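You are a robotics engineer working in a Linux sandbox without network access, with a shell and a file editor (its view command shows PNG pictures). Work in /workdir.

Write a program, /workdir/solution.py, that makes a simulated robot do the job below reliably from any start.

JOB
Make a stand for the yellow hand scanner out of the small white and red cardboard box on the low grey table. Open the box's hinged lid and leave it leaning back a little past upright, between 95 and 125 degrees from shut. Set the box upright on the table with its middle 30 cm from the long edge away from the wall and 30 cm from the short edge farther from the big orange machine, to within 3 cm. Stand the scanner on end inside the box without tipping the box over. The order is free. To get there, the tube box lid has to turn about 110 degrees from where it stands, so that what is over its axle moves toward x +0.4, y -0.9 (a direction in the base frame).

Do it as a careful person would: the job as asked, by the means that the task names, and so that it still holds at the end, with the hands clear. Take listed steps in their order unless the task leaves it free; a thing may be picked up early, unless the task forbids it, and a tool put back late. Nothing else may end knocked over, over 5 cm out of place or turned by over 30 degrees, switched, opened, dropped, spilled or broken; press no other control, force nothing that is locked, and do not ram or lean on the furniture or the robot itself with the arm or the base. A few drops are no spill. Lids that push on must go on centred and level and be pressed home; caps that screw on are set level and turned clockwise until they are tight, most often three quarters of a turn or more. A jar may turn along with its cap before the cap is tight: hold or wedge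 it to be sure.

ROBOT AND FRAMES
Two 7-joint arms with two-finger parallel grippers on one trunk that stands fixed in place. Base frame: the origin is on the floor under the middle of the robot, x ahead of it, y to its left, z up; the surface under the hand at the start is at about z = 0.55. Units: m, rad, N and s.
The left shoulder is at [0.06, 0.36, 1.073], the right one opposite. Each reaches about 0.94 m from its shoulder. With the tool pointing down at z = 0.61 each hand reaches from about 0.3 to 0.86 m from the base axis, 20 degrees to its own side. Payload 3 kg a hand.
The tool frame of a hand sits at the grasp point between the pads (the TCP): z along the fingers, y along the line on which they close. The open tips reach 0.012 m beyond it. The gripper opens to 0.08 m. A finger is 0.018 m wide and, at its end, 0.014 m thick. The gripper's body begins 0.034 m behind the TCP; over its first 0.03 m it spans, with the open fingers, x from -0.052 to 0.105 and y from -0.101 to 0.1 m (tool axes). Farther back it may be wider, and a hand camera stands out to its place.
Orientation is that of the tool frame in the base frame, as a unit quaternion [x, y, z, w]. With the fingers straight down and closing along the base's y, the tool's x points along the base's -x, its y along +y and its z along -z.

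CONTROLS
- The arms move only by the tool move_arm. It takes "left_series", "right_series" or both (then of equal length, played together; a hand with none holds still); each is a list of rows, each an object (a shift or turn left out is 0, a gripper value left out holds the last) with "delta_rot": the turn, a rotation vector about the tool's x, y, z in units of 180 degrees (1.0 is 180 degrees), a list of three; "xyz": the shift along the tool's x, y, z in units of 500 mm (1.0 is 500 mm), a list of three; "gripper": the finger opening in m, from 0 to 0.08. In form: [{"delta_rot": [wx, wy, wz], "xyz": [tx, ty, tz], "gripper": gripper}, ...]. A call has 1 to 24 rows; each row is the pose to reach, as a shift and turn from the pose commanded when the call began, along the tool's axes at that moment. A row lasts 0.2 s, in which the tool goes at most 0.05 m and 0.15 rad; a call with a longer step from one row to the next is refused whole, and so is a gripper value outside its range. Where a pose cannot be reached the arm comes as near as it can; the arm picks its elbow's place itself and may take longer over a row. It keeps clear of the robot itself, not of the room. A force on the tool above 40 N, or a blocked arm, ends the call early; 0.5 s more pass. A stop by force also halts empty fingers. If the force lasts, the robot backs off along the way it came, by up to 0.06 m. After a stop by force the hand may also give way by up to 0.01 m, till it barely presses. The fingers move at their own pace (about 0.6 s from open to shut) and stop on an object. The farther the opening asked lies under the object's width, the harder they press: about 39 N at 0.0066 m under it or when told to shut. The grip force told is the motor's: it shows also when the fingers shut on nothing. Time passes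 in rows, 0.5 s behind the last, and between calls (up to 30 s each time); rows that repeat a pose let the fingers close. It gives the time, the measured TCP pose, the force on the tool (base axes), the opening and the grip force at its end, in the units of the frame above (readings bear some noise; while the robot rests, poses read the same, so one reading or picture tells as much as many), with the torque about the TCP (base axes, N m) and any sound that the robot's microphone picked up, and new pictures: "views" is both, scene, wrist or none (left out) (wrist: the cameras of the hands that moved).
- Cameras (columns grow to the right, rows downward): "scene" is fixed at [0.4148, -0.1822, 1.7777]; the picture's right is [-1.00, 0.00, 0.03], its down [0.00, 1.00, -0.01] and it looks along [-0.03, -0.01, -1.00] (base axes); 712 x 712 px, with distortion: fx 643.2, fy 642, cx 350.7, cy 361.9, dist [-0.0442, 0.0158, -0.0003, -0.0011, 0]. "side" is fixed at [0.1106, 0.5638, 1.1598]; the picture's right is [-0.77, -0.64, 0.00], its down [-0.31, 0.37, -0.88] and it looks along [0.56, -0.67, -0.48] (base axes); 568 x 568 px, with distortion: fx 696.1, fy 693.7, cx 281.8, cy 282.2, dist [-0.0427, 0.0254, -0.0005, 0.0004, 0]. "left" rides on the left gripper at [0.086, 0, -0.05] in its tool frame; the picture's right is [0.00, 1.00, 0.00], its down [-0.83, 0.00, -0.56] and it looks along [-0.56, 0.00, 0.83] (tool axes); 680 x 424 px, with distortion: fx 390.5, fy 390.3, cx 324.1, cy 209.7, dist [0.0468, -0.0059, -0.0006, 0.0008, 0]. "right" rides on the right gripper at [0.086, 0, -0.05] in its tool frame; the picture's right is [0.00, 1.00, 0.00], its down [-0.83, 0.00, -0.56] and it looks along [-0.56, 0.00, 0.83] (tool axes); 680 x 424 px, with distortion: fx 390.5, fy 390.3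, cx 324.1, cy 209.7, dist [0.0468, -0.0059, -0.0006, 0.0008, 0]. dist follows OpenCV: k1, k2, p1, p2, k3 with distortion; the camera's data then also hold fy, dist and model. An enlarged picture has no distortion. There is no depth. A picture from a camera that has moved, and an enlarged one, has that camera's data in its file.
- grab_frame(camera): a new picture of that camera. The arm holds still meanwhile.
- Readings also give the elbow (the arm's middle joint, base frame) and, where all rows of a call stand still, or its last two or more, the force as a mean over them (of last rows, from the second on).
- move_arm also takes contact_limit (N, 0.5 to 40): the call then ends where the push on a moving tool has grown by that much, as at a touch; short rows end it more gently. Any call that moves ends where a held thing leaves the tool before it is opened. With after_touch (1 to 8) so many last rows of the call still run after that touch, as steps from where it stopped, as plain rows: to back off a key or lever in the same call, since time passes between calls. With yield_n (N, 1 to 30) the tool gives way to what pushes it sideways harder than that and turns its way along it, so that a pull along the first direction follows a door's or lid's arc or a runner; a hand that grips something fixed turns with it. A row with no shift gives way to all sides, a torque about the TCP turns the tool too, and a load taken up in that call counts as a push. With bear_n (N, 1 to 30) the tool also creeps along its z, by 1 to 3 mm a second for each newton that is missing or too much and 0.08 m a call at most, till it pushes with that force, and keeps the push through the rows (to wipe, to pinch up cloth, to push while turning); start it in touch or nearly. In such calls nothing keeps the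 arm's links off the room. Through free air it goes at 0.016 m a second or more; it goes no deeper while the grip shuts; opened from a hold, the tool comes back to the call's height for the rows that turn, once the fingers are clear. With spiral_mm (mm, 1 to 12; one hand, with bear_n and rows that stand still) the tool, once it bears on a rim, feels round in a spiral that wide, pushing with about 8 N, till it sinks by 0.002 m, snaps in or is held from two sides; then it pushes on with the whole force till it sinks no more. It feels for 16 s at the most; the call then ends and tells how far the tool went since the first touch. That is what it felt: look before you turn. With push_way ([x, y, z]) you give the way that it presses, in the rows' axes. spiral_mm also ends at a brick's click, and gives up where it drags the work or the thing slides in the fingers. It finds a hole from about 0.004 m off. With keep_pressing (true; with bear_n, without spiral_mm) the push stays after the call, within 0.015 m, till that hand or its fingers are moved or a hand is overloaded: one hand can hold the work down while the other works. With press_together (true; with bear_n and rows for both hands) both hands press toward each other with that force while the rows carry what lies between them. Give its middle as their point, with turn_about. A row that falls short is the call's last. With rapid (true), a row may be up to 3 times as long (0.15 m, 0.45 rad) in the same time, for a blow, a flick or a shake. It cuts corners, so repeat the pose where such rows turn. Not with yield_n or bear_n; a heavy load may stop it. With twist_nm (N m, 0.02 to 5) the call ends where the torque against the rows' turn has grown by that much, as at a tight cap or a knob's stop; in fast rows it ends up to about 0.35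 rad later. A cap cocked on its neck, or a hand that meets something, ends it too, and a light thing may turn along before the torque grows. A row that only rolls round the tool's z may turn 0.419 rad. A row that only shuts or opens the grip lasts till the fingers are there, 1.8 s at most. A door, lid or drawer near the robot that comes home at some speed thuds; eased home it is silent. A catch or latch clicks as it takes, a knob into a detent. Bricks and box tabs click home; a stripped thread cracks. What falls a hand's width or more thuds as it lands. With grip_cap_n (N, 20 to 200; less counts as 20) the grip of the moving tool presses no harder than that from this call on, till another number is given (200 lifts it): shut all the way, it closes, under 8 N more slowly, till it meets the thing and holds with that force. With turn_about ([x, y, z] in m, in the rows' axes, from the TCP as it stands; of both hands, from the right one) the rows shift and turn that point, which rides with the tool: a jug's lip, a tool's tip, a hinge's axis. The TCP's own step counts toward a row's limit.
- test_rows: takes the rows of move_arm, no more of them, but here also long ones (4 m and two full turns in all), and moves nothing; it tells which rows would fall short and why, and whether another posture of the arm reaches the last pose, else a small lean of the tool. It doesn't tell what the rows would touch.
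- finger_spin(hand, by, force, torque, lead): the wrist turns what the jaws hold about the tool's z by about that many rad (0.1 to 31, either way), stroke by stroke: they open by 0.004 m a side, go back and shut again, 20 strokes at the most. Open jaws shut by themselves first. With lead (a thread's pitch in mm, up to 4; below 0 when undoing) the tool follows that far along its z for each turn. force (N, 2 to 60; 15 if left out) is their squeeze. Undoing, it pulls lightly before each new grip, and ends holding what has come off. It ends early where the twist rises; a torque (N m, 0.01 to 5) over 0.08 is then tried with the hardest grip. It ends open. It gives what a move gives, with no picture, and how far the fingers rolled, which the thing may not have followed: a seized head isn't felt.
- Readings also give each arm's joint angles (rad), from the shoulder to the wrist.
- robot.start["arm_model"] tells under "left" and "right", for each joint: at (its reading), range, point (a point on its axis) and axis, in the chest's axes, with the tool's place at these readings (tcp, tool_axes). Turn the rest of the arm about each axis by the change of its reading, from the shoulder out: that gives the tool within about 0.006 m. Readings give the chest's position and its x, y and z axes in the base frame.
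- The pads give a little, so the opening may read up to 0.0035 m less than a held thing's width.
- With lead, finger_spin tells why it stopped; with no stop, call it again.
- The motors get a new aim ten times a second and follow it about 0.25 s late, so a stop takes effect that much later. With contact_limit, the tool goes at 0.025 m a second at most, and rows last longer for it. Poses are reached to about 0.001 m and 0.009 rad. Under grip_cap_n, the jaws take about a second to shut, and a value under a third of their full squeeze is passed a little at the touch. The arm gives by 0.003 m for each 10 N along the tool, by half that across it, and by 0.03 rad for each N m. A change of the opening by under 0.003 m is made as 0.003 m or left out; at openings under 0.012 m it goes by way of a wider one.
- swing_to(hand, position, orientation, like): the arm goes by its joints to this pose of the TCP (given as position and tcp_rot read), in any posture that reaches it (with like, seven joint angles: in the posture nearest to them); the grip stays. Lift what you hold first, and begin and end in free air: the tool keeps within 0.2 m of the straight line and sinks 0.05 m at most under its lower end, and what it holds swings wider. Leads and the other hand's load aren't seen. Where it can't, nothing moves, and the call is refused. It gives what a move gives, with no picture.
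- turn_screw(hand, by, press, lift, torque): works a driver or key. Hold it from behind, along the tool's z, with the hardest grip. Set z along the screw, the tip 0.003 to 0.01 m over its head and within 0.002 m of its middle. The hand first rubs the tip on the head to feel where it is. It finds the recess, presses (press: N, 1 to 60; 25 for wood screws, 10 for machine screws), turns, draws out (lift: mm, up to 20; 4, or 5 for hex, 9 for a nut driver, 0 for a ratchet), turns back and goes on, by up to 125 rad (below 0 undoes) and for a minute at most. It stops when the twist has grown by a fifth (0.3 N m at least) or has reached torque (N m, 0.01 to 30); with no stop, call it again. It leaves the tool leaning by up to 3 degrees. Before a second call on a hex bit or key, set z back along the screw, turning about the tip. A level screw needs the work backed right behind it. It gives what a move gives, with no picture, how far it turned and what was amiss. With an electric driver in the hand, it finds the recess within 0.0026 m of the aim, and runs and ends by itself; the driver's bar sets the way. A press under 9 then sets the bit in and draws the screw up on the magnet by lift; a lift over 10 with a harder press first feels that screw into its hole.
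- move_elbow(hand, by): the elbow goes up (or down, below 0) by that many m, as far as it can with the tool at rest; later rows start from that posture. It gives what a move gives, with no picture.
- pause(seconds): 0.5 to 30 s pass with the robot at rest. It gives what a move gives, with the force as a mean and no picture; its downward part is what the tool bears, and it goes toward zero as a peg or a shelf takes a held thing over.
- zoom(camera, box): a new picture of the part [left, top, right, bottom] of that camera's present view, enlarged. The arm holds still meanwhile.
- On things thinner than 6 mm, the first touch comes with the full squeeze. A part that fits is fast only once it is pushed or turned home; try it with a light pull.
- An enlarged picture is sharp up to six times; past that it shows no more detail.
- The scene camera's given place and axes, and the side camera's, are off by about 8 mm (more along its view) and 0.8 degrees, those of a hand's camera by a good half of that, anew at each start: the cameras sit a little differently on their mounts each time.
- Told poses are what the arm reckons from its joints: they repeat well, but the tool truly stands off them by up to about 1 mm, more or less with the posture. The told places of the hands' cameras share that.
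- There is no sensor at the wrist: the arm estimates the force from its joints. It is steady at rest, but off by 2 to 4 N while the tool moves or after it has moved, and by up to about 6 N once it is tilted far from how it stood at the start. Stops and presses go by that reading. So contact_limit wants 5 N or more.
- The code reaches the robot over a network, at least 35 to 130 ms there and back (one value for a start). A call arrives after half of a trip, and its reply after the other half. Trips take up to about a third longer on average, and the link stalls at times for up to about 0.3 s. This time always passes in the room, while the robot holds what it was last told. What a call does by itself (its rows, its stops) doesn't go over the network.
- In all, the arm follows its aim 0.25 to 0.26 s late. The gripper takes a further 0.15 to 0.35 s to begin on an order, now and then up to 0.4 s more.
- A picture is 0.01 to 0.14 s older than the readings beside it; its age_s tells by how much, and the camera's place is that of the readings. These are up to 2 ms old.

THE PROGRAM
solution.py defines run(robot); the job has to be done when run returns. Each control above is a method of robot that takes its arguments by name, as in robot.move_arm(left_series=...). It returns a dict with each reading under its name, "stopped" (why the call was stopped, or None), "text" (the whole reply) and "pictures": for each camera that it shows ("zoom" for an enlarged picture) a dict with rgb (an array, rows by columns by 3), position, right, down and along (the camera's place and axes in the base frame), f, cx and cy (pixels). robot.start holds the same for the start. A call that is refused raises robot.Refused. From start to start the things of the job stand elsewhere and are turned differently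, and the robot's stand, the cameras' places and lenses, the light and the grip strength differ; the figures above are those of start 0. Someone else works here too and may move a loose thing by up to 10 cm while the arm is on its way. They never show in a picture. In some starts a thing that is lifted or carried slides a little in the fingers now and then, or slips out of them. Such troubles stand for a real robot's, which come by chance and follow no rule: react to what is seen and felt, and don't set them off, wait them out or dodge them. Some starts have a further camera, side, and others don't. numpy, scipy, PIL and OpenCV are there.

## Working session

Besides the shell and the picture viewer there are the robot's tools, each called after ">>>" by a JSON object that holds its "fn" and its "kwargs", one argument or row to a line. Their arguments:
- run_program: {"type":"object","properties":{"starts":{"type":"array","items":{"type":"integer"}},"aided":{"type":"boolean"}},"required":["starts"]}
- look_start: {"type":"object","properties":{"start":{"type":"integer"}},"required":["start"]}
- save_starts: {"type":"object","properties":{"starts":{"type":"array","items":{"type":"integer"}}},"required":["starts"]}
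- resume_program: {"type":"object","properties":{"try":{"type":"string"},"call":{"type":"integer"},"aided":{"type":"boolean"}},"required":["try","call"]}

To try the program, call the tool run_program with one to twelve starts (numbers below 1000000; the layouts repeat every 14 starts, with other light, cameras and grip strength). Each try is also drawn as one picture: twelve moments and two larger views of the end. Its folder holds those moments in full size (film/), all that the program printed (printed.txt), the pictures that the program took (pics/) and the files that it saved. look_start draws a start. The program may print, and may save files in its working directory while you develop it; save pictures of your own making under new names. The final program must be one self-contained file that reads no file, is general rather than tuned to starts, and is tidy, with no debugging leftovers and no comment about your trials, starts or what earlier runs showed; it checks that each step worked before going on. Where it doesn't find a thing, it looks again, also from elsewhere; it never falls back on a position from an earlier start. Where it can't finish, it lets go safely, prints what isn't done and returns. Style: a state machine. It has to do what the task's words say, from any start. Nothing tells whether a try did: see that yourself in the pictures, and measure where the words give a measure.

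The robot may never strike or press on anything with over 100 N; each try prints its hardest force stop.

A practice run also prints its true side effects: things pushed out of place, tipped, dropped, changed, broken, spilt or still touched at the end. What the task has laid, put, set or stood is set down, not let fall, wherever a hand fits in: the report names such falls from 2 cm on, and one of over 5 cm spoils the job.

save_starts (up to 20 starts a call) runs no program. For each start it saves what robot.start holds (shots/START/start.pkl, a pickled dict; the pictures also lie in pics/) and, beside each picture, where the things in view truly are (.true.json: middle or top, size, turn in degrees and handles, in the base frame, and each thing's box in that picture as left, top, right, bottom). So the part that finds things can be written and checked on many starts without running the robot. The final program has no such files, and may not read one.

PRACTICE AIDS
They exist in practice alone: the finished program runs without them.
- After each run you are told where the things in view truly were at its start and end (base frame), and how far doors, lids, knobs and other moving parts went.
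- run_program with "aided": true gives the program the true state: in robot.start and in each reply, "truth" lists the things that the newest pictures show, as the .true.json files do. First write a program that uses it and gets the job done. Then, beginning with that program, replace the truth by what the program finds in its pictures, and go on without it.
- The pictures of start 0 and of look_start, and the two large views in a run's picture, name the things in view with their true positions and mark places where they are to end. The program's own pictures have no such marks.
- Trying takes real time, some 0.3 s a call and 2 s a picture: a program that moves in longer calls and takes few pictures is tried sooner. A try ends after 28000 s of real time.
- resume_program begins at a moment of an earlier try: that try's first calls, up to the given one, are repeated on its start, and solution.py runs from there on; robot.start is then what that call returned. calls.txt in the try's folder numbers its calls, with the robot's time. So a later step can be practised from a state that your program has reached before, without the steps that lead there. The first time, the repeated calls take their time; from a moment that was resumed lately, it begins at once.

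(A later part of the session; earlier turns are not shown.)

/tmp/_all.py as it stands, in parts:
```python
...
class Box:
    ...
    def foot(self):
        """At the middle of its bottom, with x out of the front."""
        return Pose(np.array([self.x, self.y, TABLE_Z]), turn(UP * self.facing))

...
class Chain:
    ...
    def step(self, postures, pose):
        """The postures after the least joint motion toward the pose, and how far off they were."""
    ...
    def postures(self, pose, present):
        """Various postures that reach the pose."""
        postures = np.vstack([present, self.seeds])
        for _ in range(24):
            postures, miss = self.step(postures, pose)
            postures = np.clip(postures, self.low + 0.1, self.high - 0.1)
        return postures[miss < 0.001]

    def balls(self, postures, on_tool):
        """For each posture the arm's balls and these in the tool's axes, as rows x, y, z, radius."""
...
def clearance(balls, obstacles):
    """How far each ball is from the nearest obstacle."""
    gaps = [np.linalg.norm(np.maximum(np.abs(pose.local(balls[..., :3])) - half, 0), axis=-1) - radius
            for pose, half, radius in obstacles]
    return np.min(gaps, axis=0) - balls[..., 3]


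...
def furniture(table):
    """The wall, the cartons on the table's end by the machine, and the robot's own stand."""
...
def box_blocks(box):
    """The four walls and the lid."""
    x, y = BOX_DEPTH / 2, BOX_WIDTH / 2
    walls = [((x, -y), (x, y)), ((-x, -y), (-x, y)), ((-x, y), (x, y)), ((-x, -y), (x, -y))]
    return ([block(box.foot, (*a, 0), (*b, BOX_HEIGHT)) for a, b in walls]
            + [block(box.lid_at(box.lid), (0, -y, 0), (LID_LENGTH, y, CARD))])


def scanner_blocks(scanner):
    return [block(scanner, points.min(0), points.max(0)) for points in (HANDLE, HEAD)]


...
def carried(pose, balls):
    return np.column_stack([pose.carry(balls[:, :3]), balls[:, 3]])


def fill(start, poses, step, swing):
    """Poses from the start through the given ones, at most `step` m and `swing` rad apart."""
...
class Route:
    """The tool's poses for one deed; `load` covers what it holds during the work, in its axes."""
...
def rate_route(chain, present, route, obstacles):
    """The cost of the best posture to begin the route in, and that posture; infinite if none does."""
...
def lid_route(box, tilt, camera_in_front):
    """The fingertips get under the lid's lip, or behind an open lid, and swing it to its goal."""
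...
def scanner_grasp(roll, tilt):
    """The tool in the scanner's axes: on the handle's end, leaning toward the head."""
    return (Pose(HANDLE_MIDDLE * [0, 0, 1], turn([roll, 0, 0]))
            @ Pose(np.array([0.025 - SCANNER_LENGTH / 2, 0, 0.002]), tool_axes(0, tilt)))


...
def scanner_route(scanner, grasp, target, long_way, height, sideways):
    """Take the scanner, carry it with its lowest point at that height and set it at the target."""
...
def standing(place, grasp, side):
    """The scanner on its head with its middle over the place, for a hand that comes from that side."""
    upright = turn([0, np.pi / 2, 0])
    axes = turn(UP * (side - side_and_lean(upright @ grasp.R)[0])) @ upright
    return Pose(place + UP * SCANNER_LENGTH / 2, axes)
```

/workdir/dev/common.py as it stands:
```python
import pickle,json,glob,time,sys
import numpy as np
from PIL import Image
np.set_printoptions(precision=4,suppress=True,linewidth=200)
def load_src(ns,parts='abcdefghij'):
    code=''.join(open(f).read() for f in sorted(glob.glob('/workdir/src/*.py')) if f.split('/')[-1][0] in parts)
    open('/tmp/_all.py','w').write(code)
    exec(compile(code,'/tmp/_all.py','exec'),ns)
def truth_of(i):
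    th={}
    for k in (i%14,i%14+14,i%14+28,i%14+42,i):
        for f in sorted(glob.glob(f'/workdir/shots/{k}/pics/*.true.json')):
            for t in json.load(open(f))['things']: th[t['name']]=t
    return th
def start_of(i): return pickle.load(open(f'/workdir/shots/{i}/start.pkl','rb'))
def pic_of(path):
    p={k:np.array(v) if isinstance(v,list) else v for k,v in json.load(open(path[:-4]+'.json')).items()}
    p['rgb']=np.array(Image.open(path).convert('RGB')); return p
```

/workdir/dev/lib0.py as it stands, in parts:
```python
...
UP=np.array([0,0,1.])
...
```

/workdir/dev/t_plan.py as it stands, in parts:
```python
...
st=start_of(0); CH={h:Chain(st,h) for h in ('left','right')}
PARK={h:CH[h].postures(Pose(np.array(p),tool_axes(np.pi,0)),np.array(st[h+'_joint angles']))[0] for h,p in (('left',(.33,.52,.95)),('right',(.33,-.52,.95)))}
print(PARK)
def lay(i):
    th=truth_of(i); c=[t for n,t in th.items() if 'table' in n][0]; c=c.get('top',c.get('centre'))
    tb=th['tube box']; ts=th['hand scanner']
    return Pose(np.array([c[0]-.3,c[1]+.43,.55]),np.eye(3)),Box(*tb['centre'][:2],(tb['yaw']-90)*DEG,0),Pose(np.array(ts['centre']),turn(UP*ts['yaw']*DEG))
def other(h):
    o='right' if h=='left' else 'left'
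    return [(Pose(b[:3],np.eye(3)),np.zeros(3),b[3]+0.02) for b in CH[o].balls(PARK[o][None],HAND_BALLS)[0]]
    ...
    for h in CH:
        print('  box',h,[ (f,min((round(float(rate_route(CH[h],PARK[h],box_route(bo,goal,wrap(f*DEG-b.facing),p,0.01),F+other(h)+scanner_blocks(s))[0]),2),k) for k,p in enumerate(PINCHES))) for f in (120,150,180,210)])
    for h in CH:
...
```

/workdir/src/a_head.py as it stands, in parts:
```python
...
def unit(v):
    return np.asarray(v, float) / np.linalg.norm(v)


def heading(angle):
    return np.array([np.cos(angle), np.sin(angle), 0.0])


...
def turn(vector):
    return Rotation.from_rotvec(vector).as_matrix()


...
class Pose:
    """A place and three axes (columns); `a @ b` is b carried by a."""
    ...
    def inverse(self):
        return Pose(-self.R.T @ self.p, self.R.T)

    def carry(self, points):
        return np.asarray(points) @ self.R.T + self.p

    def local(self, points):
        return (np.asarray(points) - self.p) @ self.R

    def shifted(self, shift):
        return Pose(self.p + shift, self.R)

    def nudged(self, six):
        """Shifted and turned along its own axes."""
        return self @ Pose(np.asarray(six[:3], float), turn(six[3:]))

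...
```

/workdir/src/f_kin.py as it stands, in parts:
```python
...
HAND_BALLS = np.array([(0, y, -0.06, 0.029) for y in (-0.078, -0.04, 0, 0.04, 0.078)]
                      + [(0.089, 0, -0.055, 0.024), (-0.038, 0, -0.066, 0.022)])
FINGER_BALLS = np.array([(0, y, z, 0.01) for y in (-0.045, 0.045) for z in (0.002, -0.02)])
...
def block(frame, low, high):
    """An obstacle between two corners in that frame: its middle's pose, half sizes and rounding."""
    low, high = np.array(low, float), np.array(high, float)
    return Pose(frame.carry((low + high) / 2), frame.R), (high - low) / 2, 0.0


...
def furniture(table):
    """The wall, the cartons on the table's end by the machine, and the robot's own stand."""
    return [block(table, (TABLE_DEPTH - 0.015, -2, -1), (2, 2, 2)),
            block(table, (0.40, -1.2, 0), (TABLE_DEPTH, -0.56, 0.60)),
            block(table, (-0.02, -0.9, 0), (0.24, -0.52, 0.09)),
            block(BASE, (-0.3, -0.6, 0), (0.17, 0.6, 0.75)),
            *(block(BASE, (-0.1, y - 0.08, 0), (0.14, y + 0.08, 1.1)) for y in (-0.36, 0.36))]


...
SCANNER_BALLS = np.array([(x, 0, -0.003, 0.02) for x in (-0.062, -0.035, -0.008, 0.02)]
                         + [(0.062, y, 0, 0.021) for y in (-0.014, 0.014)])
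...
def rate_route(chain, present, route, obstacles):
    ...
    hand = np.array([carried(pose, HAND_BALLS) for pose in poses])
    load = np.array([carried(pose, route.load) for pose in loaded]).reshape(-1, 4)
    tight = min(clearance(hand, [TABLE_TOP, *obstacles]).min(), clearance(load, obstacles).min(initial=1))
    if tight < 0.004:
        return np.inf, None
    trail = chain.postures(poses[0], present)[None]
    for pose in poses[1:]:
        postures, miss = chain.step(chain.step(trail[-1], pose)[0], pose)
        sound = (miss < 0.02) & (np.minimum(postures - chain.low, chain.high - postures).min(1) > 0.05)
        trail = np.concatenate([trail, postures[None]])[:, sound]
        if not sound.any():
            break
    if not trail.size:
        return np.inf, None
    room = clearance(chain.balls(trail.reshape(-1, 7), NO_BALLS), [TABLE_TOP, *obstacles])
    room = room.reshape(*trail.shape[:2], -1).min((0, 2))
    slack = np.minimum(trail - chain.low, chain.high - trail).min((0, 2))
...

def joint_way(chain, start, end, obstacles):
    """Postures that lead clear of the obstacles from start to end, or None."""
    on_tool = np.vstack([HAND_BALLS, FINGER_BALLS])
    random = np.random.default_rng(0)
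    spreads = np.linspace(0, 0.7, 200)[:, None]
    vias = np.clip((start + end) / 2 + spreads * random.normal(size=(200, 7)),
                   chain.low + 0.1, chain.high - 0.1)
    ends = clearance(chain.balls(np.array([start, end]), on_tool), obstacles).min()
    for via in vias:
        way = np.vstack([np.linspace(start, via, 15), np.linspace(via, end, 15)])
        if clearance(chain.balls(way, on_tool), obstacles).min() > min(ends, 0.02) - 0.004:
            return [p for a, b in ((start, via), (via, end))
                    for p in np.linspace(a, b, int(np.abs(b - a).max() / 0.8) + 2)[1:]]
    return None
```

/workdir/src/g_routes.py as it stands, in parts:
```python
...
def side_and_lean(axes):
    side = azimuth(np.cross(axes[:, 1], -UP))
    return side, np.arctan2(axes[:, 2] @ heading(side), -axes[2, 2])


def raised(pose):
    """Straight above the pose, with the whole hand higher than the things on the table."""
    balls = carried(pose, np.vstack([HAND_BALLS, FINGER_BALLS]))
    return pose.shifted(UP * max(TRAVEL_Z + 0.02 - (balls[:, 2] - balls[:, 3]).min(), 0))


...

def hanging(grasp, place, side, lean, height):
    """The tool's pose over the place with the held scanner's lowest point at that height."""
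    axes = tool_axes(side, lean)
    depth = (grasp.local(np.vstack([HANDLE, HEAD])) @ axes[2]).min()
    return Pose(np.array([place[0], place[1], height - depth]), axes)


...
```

```bash
cd /workdir && cat > dev/t_why.py <<'E'
from t_plan import *
def why(h,route,obs):
    chain=CH[h]
    poses=route.approach[:1]+fill(route.approach[0],route.approach[1:]+route.work+route.retreat,0.03,0.15)
    hand=np.array([carried(p,HAND_BALLS) for p in poses])
    print(' hand',np.round([clearance(hand,[o]).min() for o in [TABLE_TOP]+obs[:12]],3))
    q=chain.postures(poses[0],PARK[h]); T=[q]; M=[]
    for p in poses[1:]:
        q,m=chain.step(chain.step(q,p)[0],p); T.append(q); M.append(m)
    T=np.array(T); M=np.array(M)
    if not T.size: print(' no ik'); return
    sl=np.minimum(T-chain.low,chain.high-T).min(0)
    for k in np.argsort(-sl.min(1))[:4]:
        b=chain.balls(T[:,k],NO_BALLS)
        print('  q0',np.round(T[0,k],2),'q1',np.round(T[-1,k],2),'slack',np.round(sl[k],2),'miss',M[:,k].max().round(3),'jerk',np.abs(np.diff(T[:,k],axis=0)).max().round(2),'room',np.round([clearance(b,[o]).min() for o in [TABLE_TOP]+obs[:6]],2))
if __name__=='__main__':
    T,b,s=lay(6); F=furniture(T); goal=T.carry([.3,-.3,0])
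    why('right',lid_route(b,10*DEG,0),F+scanner_blocks(s))
    for i in (7,9,11):
      T,b,s=lay(i); F=furniture(T); goal=T.carry([.3,-.3,0])
      for h in CH:
        g=scanner_grasp(0,45*DEG)
        for lw in (0,1):
            print(i,h,lw); why(h,scanner_route(s,g,standing(goal+UP*CARD,g,np.pi),lw,RIM_Z+0.025,0.1),F+box_blocks(Box(goal[0],goal[1],np.pi,LID_GOAL)))
    print('static stand')
    for h in CH:
      for goal in ((.55,-.15),(.6,-.1),(.65,-.05)):
        for tilt in (45,30,15):
            g=scanner_grasp(0,tilt*DEG); out=[]
            for H in range(0,360,30):
                d=standing(np.array([*goal,.5525]),g,H*DEG)@g
                T=Pose(np.array([goal[0]-.3,goal[1]+.3,.55]),np.eye(3))
                out.append(round(float(rate_route(CH[h],PARK[h],Route([d.shifted(UP*.12+heading(H*DEG)*.1),d.shifted(UP*.12),d,d.nudged([0,0,-.05,0,0,0])]),furniture(T)+other(h))[0]),1))
            print(h,goal,tilt,out)
E
python3 dev/t_why.py
```

```text
{'left': array([ 0.3078, -0.8388, -0.9735,  2.8911, -0.8224,  0.9959,  0.0613]), 'right': array([ 0.3093, -0.8378, -0.9725,  2.891 , -0.8214,  0.9952,  0.062 ])}
 hand [0.117 0.154 0.003 0.027 0.309 0.339 0.561 0.256 0.231]
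  q0 [ 0.95  0.64 -0.83  2.23  1.12  0.69  1.12] q1 [ 1.06  0.74 -0.76  2.03  1.08  0.71  1.41] slack [1.81 0.69 2.03 0.81 1.38 1.16 0.67] miss 0.002 jerk 0.06 room [0.16 0.17 0.02 0.08 0.3  0.03 0.35]
  q0 [ 0.91  0.62 -0.78  2.23  1.09  0.66  1.14] q1 [ 1.02  0.72 -0.72  2.03  1.04  0.69  1.43] slack [1.84 0.71 2.08 0.81 1.42 1.12 0.65] miss 0.002 jerk 0.06 room [0.16 0.17 0.02 0.08 0.3  0.03 0.35]
  q0 [ 0.86  0.59 -0.73  2.24  1.04  0.63  1.16] q1 [ 0.98  0.69 -0.68  2.04  1.    0.66  1.45] slack [1.88 0.74 2.13 0.8  1.46 1.09 0.63] miss 0.002 jerk 0.07 room [0.16 0.17 0.02 0.08 0.3  0.03 0.36]
  q0 [ 0.83  0.57 -0.7   2.24  1.02  0.61  1.18] q1 [ 0.95  0.68 -0.65  2.04  0.98  0.64  1.46] slack [1.91 0.75 2.17 0.8  1.48 1.06 0.62] miss 0.002 jerk 0.07 room [0.16 0.17 0.02 0.08 0.3  0.03 0.37]
7 left 0
 hand [ 0.015  0.264  0.201  0.14   0.207  0.323  0.332 -0.017  0.047  0.051 -0.028  0.048]
  q0 [ 1.06  0.67 -0.28  1.91 -0.55  1.09 -0.65] q1 [ 1.67  0.96 -0.88  2.13  0.43 -0.08  0.76] slack [1.04 0.39 1.99 0.76 2.3  0.39 1.21] miss 0.025 jerk 0.18 room [0.06 0.27 0.24 0.15 0.09 0.19 0.02]
  q0 [ 0.61  0.67  0.21  1.88 -0.83  1.25 -0.49] q1 [ 1.62  0.91 -0.96  2.12 -0.48 -0.08  1.55] slack [1.06 0.4  1.86 0.78 1.89 0.39 0.41] miss 0.034 jerk 0.3 room [0.06 0.27 0.24 0.15 0.13 0.21 0.02]
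  q0 [ 0.61  0.67  0.21  1.88 -0.83  1.25 -0.49] q1 [ 1.62  0.91 -0.96  2.12 -0.47 -0.08  1.54] slack [1.06 0.4  1.86 0.78 1.9  0.39 0.42] miss 0.034 jerk 0.3 room [0.06 0.27 0.24 0.15 0.13 0.21 0.02]
  q0 [ 1.09  0.68 -0.32  1.91 -0.52  1.08 -0.67] q1 [ 1.67  0.97 -0.87  2.12  0.48 -0.08  0.72] slack [1.04 0.39 1.99 0.76 2.31 0.39 1.25] miss 0.025 jerk 0.18 room [0.06 0.27 0.24 0.15 0.09 0.18 0.02]
7 left 1
 hand [ 0.015  0.263  0.201  0.14   0.207  0.31   0.318 -0.017  0.047  0.051 -0.028  0.048]
  q0 [ 1.48  0.83 -0.73  1.93 -0.16  0.99 -0.9 ] q1 [ 0.49  0.58  0.24  1.98 -1.74  0.58 -4.07] slack [ 1.38  0.37  2.13  0.79  0.9   0.76 -0.43] miss 0.013 jerk 0.2 room [0.06 0.28 0.24 0.15 0.1  0.22 0.04]
  q0 [ 1.48  0.83 -0.73  1.93 -0.16  0.99 -0.9 ] q1 [ 0.49  0.58  0.24  1.98 -1.74  0.58 -4.07] slack [ 1.38  0.37  2.13  0.79  0.89  0.76 -0.43] miss 0.013 jerk 0.2 room [0.06 0.28 0.24 0.15 0.1  0.22 0.04]
  q0 [ 1.54  0.88 -0.8   1.94 -0.07  0.98 -0.96] q1 [ 0.55  0.57  0.17  1.98 -1.72  0.55 -4.06] slack [ 1.32  0.34  2.06  0.78  0.92  0.75 -0.43] miss 0.014 jerk 0.19 room [0.06 0.28 0.24 0.15 0.09 0.21 0.03]
  q0 [ 1.32  0.75 -0.56  1.93 -0.34  1.02 -0.79] q1 [ 0.38  0.6   0.37  1.99 -1.78  0.64 -4.08] slack [ 1.55  0.42  2.27  0.8   0.85  0.79 -0.44] miss 0.012 jerk 0.21 room [0.06 0.28 0.24 0.15 0.11 0.24 0.03]
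7 right 0
 hand [ 0.015  0.264  0.201  0.14   0.207  0.323  0.332 -0.017  0.047  0.051 -0.028  0.048]
  q0 [0.68 0.57 0.06 2.07 2.   0.42 0.64] q1 [ 1.58  0.85 -0.94  2.37 -0.03 -0.32  1.04] slack [1.13 0.45 1.93 0.54 0.61 0.15 0.48] miss 0.022 jerk 0.32 room [0.06 0.27 0.24 0.14 0.1  0.02 0.25]
  q0 [0.49 0.59 0.26 2.05 1.99 0.33 0.58] q1 [ 1.6   0.88 -0.99  2.37 -0.19 -0.32  1.2 ] slack [1.1  0.42 1.87 0.54 0.63 0.15 0.42] miss 0.027 jerk 0.38 room [0.06 0.27 0.24 0.13 0.11 0.02 0.25]
  q0 [ 0.76  0.57 -0.03  2.08  2.01  0.45  0.67] q1 [ 1.56  0.84 -0.91  2.37  0.06 -0.32  0.96] slack [1.15 0.47 1.96 0.54 0.59 0.14 0.52] miss 0.021 jerk 0.3 room [0.06 0.27 0.24 0.15 0.1  0.01 0.25]
  q0 [ 0.77  0.57 -0.04  2.08  2.01  0.46  0.67] q1 [ 1.56  0.84 -0.9   2.37  0.06 -0.32  0.95] slack [1.15 0.47 1.96 0.54 0.59 0.14 0.52] miss 0.02 jerk 0.3 room [0.06 0.27 0.24 0.15 0.1  0.01 0.25]
7 right 1
 hand [ 0.015  0.263  0.201  0.14   0.207  0.31   0.318 -0.017  0.047  0.051 -0.028  0.048]
  q0 [-0.04  0.86  0.56  2.2  -0.76 -0.37 -3.42] q1 [ 1.54  0.91 -0.84  1.89  2.71 -0.12 -1.64] slack [1.1  0.17 1.95 0.82 0.   0.08 0.06] miss 0.026 jerk 0.35 room [0.04 0.28 0.2  0.07 0.12 0.04 0.19]
  q0 [-0.08  0.88  0.61  2.23 -0.65 -0.35 -3.55] q1 [ 1.55  0.92 -0.83  1.9   2.64 -0.11 -1.56] slack [ 1.09  0.16  1.96  0.81  0.07  0.11 -0.07] miss 0.026 jerk 0.29 room [0.04 0.28 0.2  0.08 0.12 0.04 0.19]
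  q0 [-0.08  0.88  0.61  2.23 -0.65 -0.35 -3.55] q1 [ 1.55  0.92 -0.83  1.9   2.64 -0.11 -1.56] slack [ 1.09  0.16  1.96  0.81  0.07  0.11 -0.07] miss 0.026 jerk 0.29 room [0.04 0.28 0.2  0.08 0.12 0.04 0.19]
  q0 [-0.08  0.88  0.61  2.23 -0.65 -0.35 -3.55] q1 [ 1.55  0.92 -0.83  1.9   2.64 -0.11 -1.56] slack [ 1.09  0.16  1.96  0.81  0.07  0.11 -0.07] miss 0.026 jerk 0.29 room [0.04 0.28 0.2  0.08 0.12 0.04 0.19]
9 left 0
 hand [0.015 0.282 0.201 0.14  0.007 0.219 0.166 0.026 0.099 0.051 0.051 0.086]
  q0 [ 0.82  0.27  0.37  2.64 -1.6   0.84 -0.36] q1 [ 1.59  0.92 -0.89  1.99 -0.4   0.04  1.5 ] slack [1.09 0.4  1.92 0.39 0.84 0.48 0.46] miss 0.016 jerk 0.2 room [ 0.06  0.32  0.24  0.17 -0.06  0.2   0.03]
  q0 [ 0.78  0.27  0.41  2.64 -1.61  0.85 -0.36] q1 [ 1.58  0.91 -0.88  1.98 -0.48  0.05  1.56] slack [1.1  0.41 1.92 0.39 0.83 0.49 0.39] miss 0.016 jerk 0.2 room [ 0.06  0.32  0.24  0.17 -0.06  0.2   0.02]
  q0 [ 0.89  0.26  0.3   2.64 -1.6   0.83 -0.36] q1 [ 1.62  0.94 -0.9   2.   -0.25  0.03  1.37] slack [1.07 0.39 1.93 0.39 0.86 0.48 0.59] miss 0.016 jerk 0.19 room [ 0.06  0.32  0.24  0.17 -0.06  0.2   0.03]
  q0 [ 1.07  0.25  0.13  2.64 -1.58  0.78 -0.36] q1 [ 1.66  0.98 -0.91  2.01  0.03  0.02  1.15] slack [1.04 0.36 1.94 0.39 0.91 0.47 0.82] miss 0.015 jerk 0.17 room [ 0.06  0.32  0.24  0.17 -0.06  0.19  0.03]
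9 left 1
 hand [0.015 0.282 0.201 0.14  0.007 0.219 0.166 0.026 0.099 0.051 0.051 0.086]
  q0 [ 1.07  0.25  0.13  2.64 -1.58  0.78 -0.36] q1 [ 1.44  1.18 -0.84  1.25 -3.05 -0.51 -2.03] slack [ 1.22  0.06  1.97  0.39 -0.18 -0.4   1.6 ] miss 0.118 jerk 0.37 room [ 0.06  0.27  0.2   0.17 -0.06  0.13  0.03]
  q0 [ 1.11  0.25  0.09  2.64 -1.57  0.78 -0.36] q1 [ 1.47  1.21 -0.92  1.25 -2.89 -0.52 -2.15] slack [ 1.2   0.04  1.88  0.39 -0.03 -0.43  1.5 ] miss 0.091 jerk 0.46 room [ 0.06  0.27  0.2   0.17 -0.06  0.14  0.04]
  q0 [ 1.32  0.25 -0.12  2.64 -1.55  0.73 -0.36] q1 [ 1.39  1.13 -0.69  1.25 -3.33 -0.52 -1.83] slack [ 1.27  0.1   2.09  0.39 -0.47 -0.37  1.79] miss 0.017 jerk 0.31 room [ 0.06  0.27  0.2   0.17 -0.06  0.13  0.03]
  q0 [ 1.33  0.25 -0.13  2.64 -1.55  0.72 -0.36] q1 [ 1.38  1.12 -0.67  1.25 -3.36 -0.52 -1.81] slack [ 1.27  0.11  2.11  0.39 -0.5  -0.37  1.81] miss 0.02 jerk 0.3 room [ 0.06  0.27  0.2   0.17 -0.06  0.13  0.03]
9 right 0
 hand [0.015 0.282 0.201 0.14  0.007 0.219 0.166 0.026 0.099 0.051 0.051 0.086]
  q0 [ 0.96  0.32  0.26  2.54 -1.76  0.76 -0.44] q1 [ 1.46  0.79 -0.9   2.01 -3.03 -0.02 -2.34] slack [ 1.2   0.56  1.91  0.5  -0.18 -0.21  1.3 ] miss 0.08 jerk 0.46 room [ 0.06  0.28  0.23  0.17 -0.06  0.03  0.17]
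  q0 [ 0.94  0.32  0.27  2.54 -1.76  0.77 -0.44] q1 [ 1.46  0.79 -0.9   2.01 -3.02 -0.02 -2.36] slack [ 1.21  0.56  1.91  0.5  -0.17 -0.22  1.29] miss 0.099 jerk 0.51 room [ 0.06  0.28  0.23  0.17 -0.06  0.03  0.17]
  q0 [ 0.98  0.32  0.23  2.54 -1.76  0.75 -0.43] q1 [ 1.47  0.8  -0.9   2.01 -3.08 -0.02 -2.28] slack [ 1.19  0.55  1.91  0.5  -0.22 -0.2   1.36] miss 0.059 jerk 0.4 room [ 0.06  0.28  0.23  0.17 -0.06  0.03  0.17]
  q0 [ 0.13  0.62  1.06  2.56 -1.92  1.16 -0.54] q1 [-0.27  0.53  0.76  2.28 -2.15  0.66 -4.  ] slack [ 2.42  0.48  1.8   0.47  0.43  0.9  -0.4 ] miss 0.017 jerk 0.32 room [ 0.06  0.32  0.18  0.16 -0.06  0.03  0.17]
9 right 1
 hand [0.015 0.282 0.201 0.14  0.007 0.219 0.166 0.026 0.099 0.051 0.051 0.086]
  q0 [-0.57 -1.02  2.26  2.57  1.17 -0.04 -2.51] q1 [-1.39 -1.06  2.13  2.14  2.29  0.14 -1.04] slack [1.33 0.22 0.16 0.46 0.32 0.19 1.13] miss 0.004 jerk 0.16 room [ 0.02  0.32  0.24  0.17 -0.07  0.01  0.14]
  q0 [ 2.2   0.84 -0.59  2.35  1.86 -0.38 -3.37] q1 [ 1.77  1.08 -1.03  2.15  2.26  0.16 -0.99] slack [0.47 0.05 1.78 0.65 0.34 0.2  0.28] miss 0.027 jerk 0.42 room [ 0.03  0.32  0.24  0.17 -0.07 -0.02  0.12]
  q0 [ 0.61  0.37  0.6   2.54 -1.8   0.87 -0.46] q1 [ 1.54  0.86 -1.    2.46 -0.19 -0.43  1.14] slack [1.17 0.43 1.86 0.45 0.64 0.02 0.82] miss 0.052 jerk 0.36 room [ 0.06  0.32  0.24  0.14 -0.06  0.02  0.17]
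  q0 [ 0.7   0.35  0.51  2.54 -1.79  0.84 -0.45] q1 [ 1.48  0.8  -0.89  2.46  0.03 -0.43  0.9 ] slack [1.25 0.49 1.97 0.44 0.67 0.02 1.05] miss 0.03 jerk 0.27 room [ 0.06  0.32  0.24  0.15 -0.06  0.02  0.17]
11 left 0
 hand [ 0.015  0.059  0.201  0.14   0.207  0.292  0.41   0.026 -0.026  0.051 -0.026 -0.028]
 no ik
11 left 1
 hand [ 0.015  0.059  0.201  0.14   0.207  0.29   0.409  0.026 -0.026  0.051 -0.026 -0.028]
 no ik
11 right 0
 hand [ 0.015  0.059  0.201  0.14   0.207  0.292  0.41   0.026 -0.026  0.051 -0.026 -0.028]
  q0 [0.26 1.12 0.2  1.1  0.68 1.12 1.11] q1 [ 1.63  1.04 -1.2   2.4  -0.67 -0.5   1.69] slack [ 1.05  0.02  1.66  0.42  2.11 -0.02  0.32] miss 0.034 jerk 0.29 room [0.07 0.04 0.17 0.13 0.14 0.04 0.24]
  q0 [ 0.66  1.19 -0.5   1.06  1.31  1.39  0.97] q1 [ 1.3   0.69 -0.62  2.43  0.48 -0.46  0.41] slack [ 1.47 -0.05  2.23  0.35  1.52 -0.02  0.99] miss 0.039 jerk 0.2 room [0.07 0.04 0.18 0.15 0.1  0.02 0.28]
  q0 [ 0.66  1.19 -0.5   1.06  1.31  1.39  0.97] q1 [ 1.3   0.69 -0.62  2.43  0.48 -0.46  0.41] slack [ 1.47 -0.05  2.23  0.35  1.52 -0.03  0.99] miss 0.039 jerk 0.2 room [0.07 0.04 0.18 0.15 0.1  0.02 0.28]
  q0 [-0.12  1.32  0.86  1.13 -0.07  1.01  1.41] q1 [ 0.87  2.79  0.32 -1.51 -0.52  1.17  0.56] slack [ 1.92 -1.28  2.   -1.74  2.29  0.66  0.66] miss 0.034 jerk 0.32 room [ 0.07  0.04  0.11  0.12 -0.07 -0.07  0.32]
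11 right 1
 hand [ 0.015  0.059  0.201  0.14   0.207  0.29   0.409  0.026 -0.026  0.051 -0.026 -0.028]
  q0 [0.26 1.12 0.2  1.1  0.68 1.12 1.11] q1 [ 1.55  0.87 -0.91  2.03  2.8  -0.01  4.51] slack [ 1.1   0.02  1.9   0.42 -0.1   0.57 -2.74] miss 0.033 jerk 0.23 room [0.07 0.04 0.17 0.17 0.19 0.04 0.21]
  q0 [ 0.66  1.19 -0.5   1.06  1.31  1.39  0.97] q1 [ 1.65  0.96 -0.95  2.09  2.47  0.05  4.95] slack [ 1.01 -0.05  1.87  0.35  0.18  0.63 -2.94] miss 0.039 jerk 0.23 room [0.07 0.04 0.18 0.17 0.14 0.02 0.2 ]
  q0 [ 0.66  1.19 -0.5   1.06  1.31  1.39  0.97] q1 [ 1.66  0.96 -0.95  2.09  2.47  0.05  4.95] slack [ 1.01 -0.05  1.87  0.35  0.18  0.63 -2.95] miss 0.039 jerk 0.23 room [0.07 0.04 0.18 0.17 0.14 0.02 0.2 ]
  q0 [-0.12  1.32  0.86  1.13 -0.07  1.01  1.41] q1 [ 1.56  2.41  1.32 -1.48 -0.92  0.91  6.59] slack [ 0.96 -0.85  1.33 -1.71  1.94  0.76 -4.66] miss 0.034 jerk 0.32 room [ 0.07  0.04  0.11  0.16 -0.04 -0.05  0.29]
static stand
left (0.55, -0.15) 45 [inf, inf, 0.2, 0.3, 1.0, 1.8, 0.3, 1.1, inf, inf, inf, inf]
left (0.55, -0.15) 30 [inf, inf, 0.3, 0.5, 2.2, 1.7, inf, 1.6, inf, inf, inf, inf]
left (0.55, -0.15) 15 [inf, inf, 0.7, 0.5, 1.8, 1.3, inf, inf, inf, inf, inf, inf]
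left (0.6, -0.1) 45 [inf, inf, 0.2, 0.3, 0.7, 2.1, 0.3, 0.8, inf, inf, inf, inf]
left (0.6, -0.1) 30 [inf, inf, 0.3, 0.4, 1.1, inf, inf, 1.9, inf, inf, inf, inf]
left (0.6, -0.1) 15 [inf, inf, 0.8, 0.4, 1.0, 2.1, 1.7, inf, inf, inf, inf, inf]
left (0.65, -0.05) 45 [inf, inf, 0.2, 0.3, 0.5, 1.9, 0.4, 0.5, 1.5, inf, inf, inf]
left (0.65, -0.05) 30 [inf, inf, 0.5, 0.4, 0.6, inf, 1.9, 1.7, inf, inf, inf, inf]
left (0.65, -0.05) 15 [inf, inf, inf, 0.4, 0.7, inf, 1.3, inf, inf, inf, inf, inf]
right (0.55, -0.15) 45 [inf, inf, 0.5, 1.1, 1.5, 1.5, 1.5, inf, 0.5, 0.3, inf, inf]
right (0.55, -0.15) 30 [inf, inf, inf, 1.2, 1.7, 1.5, 1.0, inf, 0.6, 0.9, inf, inf]
right (0.55, -0.15) 15 [inf, inf, inf, 2.0, 1.6, 1.0, 0.7, inf, 0.6, 1.4, inf, inf]
right (0.6, -0.1) 45 [inf, inf, inf, 1.7, 1.4, 1.0, 1.0, inf, 0.5, 0.3, inf, inf]
right (0.6, -0.1) 30 [inf, inf, inf, inf, inf, inf, 0.8, inf, 0.6, 0.6, inf, inf]
right (0.6, -0.1) 15 [inf, inf, inf, inf, inf, 1.7, 0.7, inf, 0.6, 1.4, inf, inf]
right (0.65, -0.05) 45 [inf, inf, inf, inf, 1.3, 0.6, 1.3, 2.2, 0.5, 0.3, inf, inf]
right (0.65, -0.05) 30 [inf, inf, inf, inf, inf, inf, 1.2, inf, 0.6, 0.6, inf, inf]
right (0.65, -0.05) 15 [inf, inf, inf, inf, inf, inf, 0.9, inf, 0.6, 1.0, inf, inf]
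```

```bash
cd /workdir && python3 - <<'E'
s=open('src/f_kin.py').read()
s=s.replace("""[(0.089, 0, -0.055, 0.024), (-0.038, 0, -0.066, 0.022)])""","""[(0.089, 0, -0.055, 0.024), (0.05, 0, -0.065, 0.018),
                         (-0.038, 0, -0.066, 0.022)])""")
s=s.replace("""            block(table, (0.40, -1.2, 0), (TABLE_DEPTH, -0.56, 0.60)),
            block(table, (-0.02, -0.9, 0), (0.24, -0.52, 0.09)),
""","""            block(table, (0.405, -1.2, 0), (TABLE_DEPTH, -0.58, 0.38)),
            block(table, (0.405, -1.2, 0.38), (TABLE_DEPTH, -0.555, 0.59)),
            block(table.nudged([0.12, -0.655, 0, 0, 0, -12 * DEG]), (-0.09, -0.125, 0), (0.09, 0.125, 0.08)),
""")
s=s.replace("""def joint_way(chain, start, end, obstacles):
    \"\"\"Postures that lead clear of the obstacles from start to end, or None.\"\"\"
    on_tool = np.vstack([HAND_BALLS, FINGER_BALLS])
""","""def joint_way(chain, start, end, obstacles, load):
    \"\"\"Postures that lead clear of the obstacles from start to end, or None.\"\"\"
    on_tool = np.vstack([HAND_BALLS, FINGER_BALLS, load])
""")
s=s.replace("sound = (miss < 0.02)","sound = (miss < 0.03)")
open('src/f_kin.py','w').write(s)
s=open('src/g_routes.py').read()
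a=s.index("def hanging("); 
s=s[:a]+'''def pick_route(scanner, grasp, box):
    """Come down on the handle's end and lift the scanner off the table, or out of the box."""
    pick = scanner @ grasp
    hover = pick.nudged([0, 0, -0.04, 0, 0, 0]).shifted(UP * 0.03)
    lifted = pick.shifted(UP * (BOX_HEIGHT + 0.035 if holds(box, scanner) else 0.04))
    return Route([raised(hover), hover, pick], [lifted], [], carried(grasp.inverse(), SCANNER_BALLS))


def set_route(target, grasp, rise):
    """Bring the scanner over the target from the hand's side, that high up, and lower it."""
    drop = target @ grasp
    over, away = drop.shifted(UP * rise), drop.nudged([0, 0, -0.05, 0, 0, 0])
    before = over.shifted(-unit(drop.R[:, 2] * [1, 1, 0]) * 0.06)
    return Route([before], [over, drop], [away, raised(away)], carried(grasp.inverse(), SCANNER_BALLS))


def standing(place, grasp, side):
    """The scanner on its head with its middle over the place, for a hand that comes from that side."""
    upright = turn([0, np.pi / 2, 0])
    axes = turn(UP * (side - side_and_lean(upright @ grasp.R)[0])) @ upright
    return Pose(place + UP * SCANNER_LENGTH / 2, axes)


def holds(box, scanner):
    """Is the scanner's head down inside the box?"""
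    head = box.foot.local(scanner.carry(HEAD_MIDDLE))
    return bool(np.all(np.abs(head) < [BOX_DEPTH / 2, BOX_WIDTH / 2, 0.06]))


'''
open('src/g_routes.py','w').write(s)
s=open('dev/t_plan.py').read()
s=s.replace("(.33,.52,.95)","(.40,.50,1.0)").replace("(.33,-.52,.95)","(.40,-.50,1.0)")
a=s.index("    for h in CH:\n      for tilt in (45,30)")
s=s[:a]+'''    for h,f in (('left',80),('left',180),('right',260)):
        bg=Box(goal[0],goal[1],f*DEG,LID_GOAL); obs=F+other(h)+box_blocks(bg); out=[]
        for tilt in (45,32,20,10):
            g=scanner_grasp(0,tilt*DEG)
            out.append((tilt,round(float(rate_route(CH[h],PARK[h],pick_route(s,g,bg),obs)[0]),2),round(float(rate_route(CH[h],PARK[h],set_route(standing(bg.foot.carry([0.015*(tilt<30),0,CARD]),g,f*DEG),g,0.12),obs)[0]),2)))
        print('  scanner',h,f,out)
'''
s=s.replace("(120,150,180,210)","(80,180,260)")
open('dev/t_plan.py','w').write(s)
E
python3 dev/t_plan.py
```

```text
{'left': array([-0.048 , -0.4871, -0.3543,  2.7309, -0.2116,  0.8829, -0.228 ]), 'right': array([-0.215 , -0.4664, -0.1802,  2.7337, -0.1056,  0.8706, -0.3087])}
layout 0 facing 114
  lid left [(10, 0, 0.36), (20, 0, 0.36), (30, 0, 0.55), (10, 1, 0.23), (20, 1, 0.31), (30, 1, 0.46)]
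  lid right [(10, 0, 0.1), (20, 0, 0.12), (30, 0, 0.14), (10, 1, 0.22), (20, 1, 0.3), (30, 1, 0.97)]
  box left [(80, (0.46, 0)), (180, (0.38, 1)), (260, (0.77, 1))]
  box right [(80, (0.08, 2)), (180, (0.08, 2)), (260, (0.1, 2))]
  scanner left 80 [(45, 0.4, 0.22), (32, 0.36, 0.32), (20, 0.19, 0.39), (10, 0.73, 0.92)]
  scanner left 180 [(45, 0.4, 0.28), (32, 0.36, 1.39), (20, 0.19, inf), (10, 0.73, inf)]
  scanner right 260 [(45, inf, 0.3), (32, 1.16, 0.34), (20, 0.75, 0.35), (10, 0.61, 0.92)]
layout 1 facing -100
  lid left [(10, 0, 0.13), (20, 0, 0.15), (30, 0, 0.16), (10, 1, 0.35), (20, 1, 0.67), (30, 1, 1.25)]
  lid right [(10, 0, 0.37), (20, 0, 0.31), (30, 0, 0.41), (10, 1, 0.11), (20, 1, 0.1), (30, 1, 0.39)]
  box left [(80, (0.14, 3)), (180, (0.14, 3)), (260, (0.37, 3))]
  box right [(80, (0.24, 2)), (180, (0.14, 2)), (260, (0.17, 2))]
  scanner left 80 [(45, inf, 0.23), (32, 1.29, 0.29), (20, 0.24, 0.31), (10, 0.14, 0.7)]
  scanner left 180 [(45, inf, 0.28), (32, inf, 1.54), (20, 1.41, 1.75), (10, 0.42, 1.68)]
  scanner right 260 [(45, inf, 0.33), (32, inf, 0.39), (20, inf, 0.4), (10, inf, 0.94)]
layout 2 facing -35
  lid left [(10, 0, 0.3), (20, 0, 0.94), (30, 0, 2.92), (10, 1, 0.35), (20, 1, 0.99), (30, 1, 2.91)]
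  lid right [(10, 0, 0.1), (20, 0, 0.11), (30, 0, 0.12), (10, 1, 0.12), (20, 1, 0.14), (30, 1, 0.15)]
  box left [(80, (0.22, 2)), (180, (0.83, 3)), (260, (0.9, 2))]
  box right [(80, (0.1, 3)), (180, (0.19, 0)), (260, (0.1, 3))]
  scanner left 80 [(45, inf, 0.21), (32, 1.43, 0.26), (20, 0.44, 0.29), (10, 0.24, 0.77)]
  scanner left 180 [(45, inf, 0.36), (32, 1.43, 1.59), (20, 0.44, 2.06), (10, 0.24, 1.87)]
  scanner right 260 [(45, 1.4, 0.27), (32, 1.29, 0.35), (20, 1.43, 0.37), (10, 1.71, 0.76)]
layout 3 facing 151
  lid left [(10, 0, 0.16), (20, 0, 0.34), (30, 0, 1.0), (10, 1, 0.07), (20, 1, 0.37), (30, 1, 1.33)]
  lid right [(10, 0, 0.32), (20, 0, 0.37), (30, 0, 0.34), (10, 1, 0.61), (20, 1, 0.41), (30, 1, 0.45)]
  box left [(80, (0.16, 0)), (180, (0.19, 1)), (260, (0.86, 1))]
  box right [(80, (0.19, 2)), (180, (0.19, 0)), (260, (0.21, 0))]
  scanner left 80 [(45, inf, 0.23), (32, 1.4, 0.29), (20, 0.25, 0.32), (10, 0.22, 0.72)]
  scanner left 180 [(45, inf, 0.28), (32, 1.4, 1.56), (20, 0.25, inf), (10, 0.22, 2.12)]
  scanner right 260 [(45, 1.19, 0.31), (32, 0.49, 0.37), (20, 0.69, 0.37), (10, 0.8, 0.91)]
layout 4 facing 140
  lid left [(10, 0, inf), (20, 0, inf), (30, 0, inf), (10, 1, inf), (20, 1, inf), (30, 1, inf)]
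  lid right [(10, 0, 0.11), (20, 0, 0.32), (30, 0, 0.29), (10, 1, 0.11), (20, 1, 0.59), (30, 1, 0.79)]
  box left [(80, (3.39, 3)), (180, (3.39, 3)), (260, (4.25, 3))]
  box right [(80, (0.07, 2)), (180, (0.07, 2)), (260, (0.08, 2))]
  scanner left 80 [(45, inf, 0.24), (32, 0.87, 0.32), (20, 0.34, 0.35), (10, 0.3, 0.84)]
  scanner left 180 [(45, inf, 0.27), (32, 0.87, inf), (20, 0.34, inf), (10, 0.3, inf)]
  scanner right 260 [(45, inf, 0.34), (32, 2.5, 0.37), (20, 0.53, 0.62), (10, 0.5, 1.23)]
layout 5 facing -165
  lid left [(10, 0, 3.02), (20, 0, 1.21), (30, 0, 1.17), (10, 1, 2.93), (20, 1, 1.21), (30, 1, 1.18)]
  lid right [(10, 0, 0.29), (20, 0, 0.42), (30, 0, 1.92), (10, 1, 0.22), (20, 1, 0.7), (30, 1, 1.96)]
  box left [(80, (1.52, 3)), (180, (0.95, 1)), (260, (0.83, 1))]
  box right [(80, (0.17, 2)), (180, (0.06, 0)), (260, (0.07, 0))]
  scanner left 80 [(45, 0.17, 0.21), (32, 0.17, 0.27), (20, 0.23, 0.37), (10, 0.21, 1.04)]
  scanner left 180 [(45, 0.17, 0.46), (32, 0.17, 1.48), (20, 0.23, inf), (10, 0.21, 2.36)]
  scanner right 260 [(45, 1.19, 0.27), (32, 0.65, 0.33), (20, 0.54, 0.35), (10, 0.43, 0.75)]
layout 6 facing -106
  lid left [(10, 0, inf), (20, 0, inf), (30, 0, inf), (10, 1, inf), (20, 1, inf), (30, 1, inf)]
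  lid right [(10, 0, 0.78), (20, 0, 0.77), (30, 0, 0.82), (10, 1, 0.72), (20, 1, 0.75), (30, 1, 0.82)]
  box left [(80, (2.87, 1)), (180, (2.53, 1)), (260, (2.38, 1))]
  box right [(80, (0.55, 2)), (180, (0.16, 1)), (260, (0.07, 1))]
  scanner left 80 [(45, 0.27, 0.23), (32, 0.21, 0.29), (20, 0.16, 0.31), (10, 0.19, 0.7)]
  scanner left 180 [(45, 0.27, 0.28), (32, 0.21, 1.54), (20, 0.16, 1.75), (10, 0.19, 1.68)]
  scanner right 260 [(45, 2.29, 0.33), (32, 0.58, 0.39), (20, 0.19, 0.4), (10, 0.2, 0.94)]
layout 7 facing 88
  lid left [(10, 0, 0.5), (20, 0, 0.3), (30, 0, 0.38), (10, 1, 0.13), (20, 1, 0.31), (30, 1, 0.42)]
  lid right [(10, 0, 0.09), (20, 0, 0.1), (30, 0, 0.12), (10, 1, 0.4), (20, 1, 0.39), (30, 1, 0.47)]
  box left [(80, (0.13, 0)), (180, (0.2, 1)), (260, (0.21, 1))]
  box right [(80, (0.16, 2)), (180, (0.11, 2)), (260, (0.13, 2))]
  scanner left 80 [(45, inf, 0.23), (32, inf, 0.29), (20, inf, 0.31), (10, 0.82, 0.7)]
  scanner left 180 [(45, inf, 0.28), (32, inf, 1.54), (20, 1.75, 1.75), (10, 0.68, 1.68)]
  scanner right 260 [(45, inf, 0.33), (32, inf, 0.39), (20, inf, 0.4), (10, inf, 0.94)]
layout 8 facing 11
  lid left [(10, 0, 0.68), (20, 0, 0.53), (30, 0, 1.08), (10, 1, 0.65), (20, 1, 0.52), (30, 1, 1.1)]
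  lid right [(10, 0, 1.28), (20, 0, 0.85), (30, 0, 0.43), (10, 1, 1.4), (20, 1, 0.96), (30, 1, 0.51)]
  box left [(80, (0.32, 0)), (180, (0.47, 1)), (260, (1.23, 2))]
  box right [(80, (0.4, 3)), (180, (0.46, 2)), (260, (0.37, 3))]
  scanner left 80 [(45, 0.18, 0.23), (32, 0.09, 0.29), (20, 0.08, 0.32), (10, 0.07, 0.72)]
  scanner left 180 [(45, 0.18, 0.28), (32, 0.09, 1.56), (20, 0.08, inf), (10, 0.07, 2.12)]
  scanner right 260 [(45, inf, 0.31), (32, 1.88, 0.37), (20, 1.18, 0.37), (10, 0.83, 0.91)]
layout 9 facing -98
  lid left [(10, 0, 0.79), (20, 0, inf), (30, 0, inf), (10, 1, 1.84), (20, 1, inf), (30, 1, inf)]
  lid right [(10, 0, 0.68), (20, 0, 0.64), (30, 0, 0.64), (10, 1, 0.7), (20, 1, inf), (30, 1, inf)]
  box left [(80, (0.77, 2)), (180, (0.71, 3)), (260, (1.16, 1))]
  box right [(80, (0.51, 3)), (180, (0.07, 0)), (260, (0.07, 0))]
  scanner left 80 [(45, inf, 0.23), (32, inf, 0.29), (20, 1.55, 0.32), (10, 0.4, 0.72)]
  scanner left 180 [(45, inf, 0.28), (32, inf, 1.56), (20, 1.55, inf), (10, 0.4, 2.12)]
  scanner right 260 [(45, inf, 0.31), (32, inf, 0.37), (20, 1.53, 0.37), (10, 0.24, 0.91)]
layout 10 facing 94
  lid left [(10, 0, 1.98), (20, 0, 1.3), (30, 0, 0.86), (10, 1, 0.22), (20, 1, 0.16), (30, 1, 0.16)]
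  lid right [(10, 0, 0.9), (20, 0, 3.57), (30, 0, inf), (10, 1, 2.03), (20, 1, inf), (30, 1, inf)]
  box left [(80, (0.37, 0)), (180, (0.96, 3)), (260, (3.2, 3))]
  box right [(80, (0.24, 2)), (180, (0.27, 2)), (260, (0.38, 2))]
  scanner left 80 [(45, 0.14, 0.22), (32, 0.14, 0.32), (20, 0.13, 0.39), (10, 0.13, 0.92)]
  scanner left 180 [(45, 0.14, 0.28), (32, 0.14, 1.39), (20, 0.13, inf), (10, 0.13, inf)]
  scanner right 260 [(45, inf, 0.3), (32, 1.25, 0.34), (20, 0.59, 0.35), (10, 0.51, 0.92)]
layout 11 facing 47
  lid left [(10, 0, 0.11), (20, 0, 0.13), (30, 0, 0.15), (10, 1, 0.11), (20, 1, 0.15), (30, 1, 0.18)]
  lid right [(10, 0, 0.13), (20, 0, 0.17), (30, 0, 0.23), (10, 1, 0.2), (20, 1, 0.24), (30, 1, 0.28)]
  box left [(80, (0.2, 2)), (180, (0.25, 1)), (260, (0.98, 2))]
  box right [(80, (0.12, 3)), (180, (0.22, 2)), (260, (0.12, 3))]
  scanner left 80 [(45, inf, 0.23), (32, inf, 0.29), (20, inf, 0.32), (10, 1.05, 0.72)]
  scanner left 180 [(45, inf, 0.28), (32, inf, 1.56), (20, inf, inf), (10, 1.73, 2.12)]
  scanner right 260 [(45, inf, 0.31), (32, inf, 0.37), (20, inf, 0.37), (10, inf, 0.91)]
layout 12 facing -59
  lid left [(10, 0, inf), (20, 0, inf), (30, 0, inf), (10, 1, inf), (20, 1, inf), (30, 1, inf)]
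  lid right [(10, 0, 0.11), (20, 0, 0.78), (30, 0, inf), (10, 1, 0.12), (20, 1, 0.8), (30, 1, inf)]
  box left [(80, (1.27, 0)), (180, (inf, 0)), (260, (inf, 0))]
  box right [(80, (0.1, 3)), (180, (0.18, 0)), (260, (0.11, 3))]
  scanner left 80 [(45, 1.47, 0.21), (32, 0.17, 0.26), (20, 0.12, 0.29), (10, 0.1, 0.77)]
  scanner left 180 [(45, inf, 0.36), (32, 0.22, 1.59), (20, 0.12, 2.06), (10, 0.1, 1.87)]
  scanner right 260 [(45, inf, 0.27), (32, inf, 0.35), (20, 0.87, 0.37), (10, 0.79, 0.76)]
layout 13 facing -72
  lid left [(10, 0, inf), (20, 0, inf), (30, 0, inf), (10, 1, inf), (20, 1, inf), (30, 1, inf)]
  lid right [(10, 0, 0.12), (20, 0, 0.13), (30, 0, 0.15), (10, 1, 0.11), (20, 1, 0.13), (30, 1, 0.15)]
  box left [(80, (1.52, 2)), (180, (1.24, 2)), (260, (1.3, 1))]
  box right [(80, (0.12, 3)), (180, (0.11, 0)), (260, (0.08, 3))]
  scanner left 80 [(45, inf, 0.24), (32, 2.22, 0.32), (20, 0.51, 0.35), (10, 0.38, 0.84)]
  scanner left 180 [(45, inf, 0.27), (32, 2.22, inf), (20, 0.51, inf), (10, 0.38, inf)]
  scanner right 260 [(45, inf, 0.34), (32, 1.07, 0.37), (20, 0.41, 0.62), (10, 0.35, 1.23)]
```

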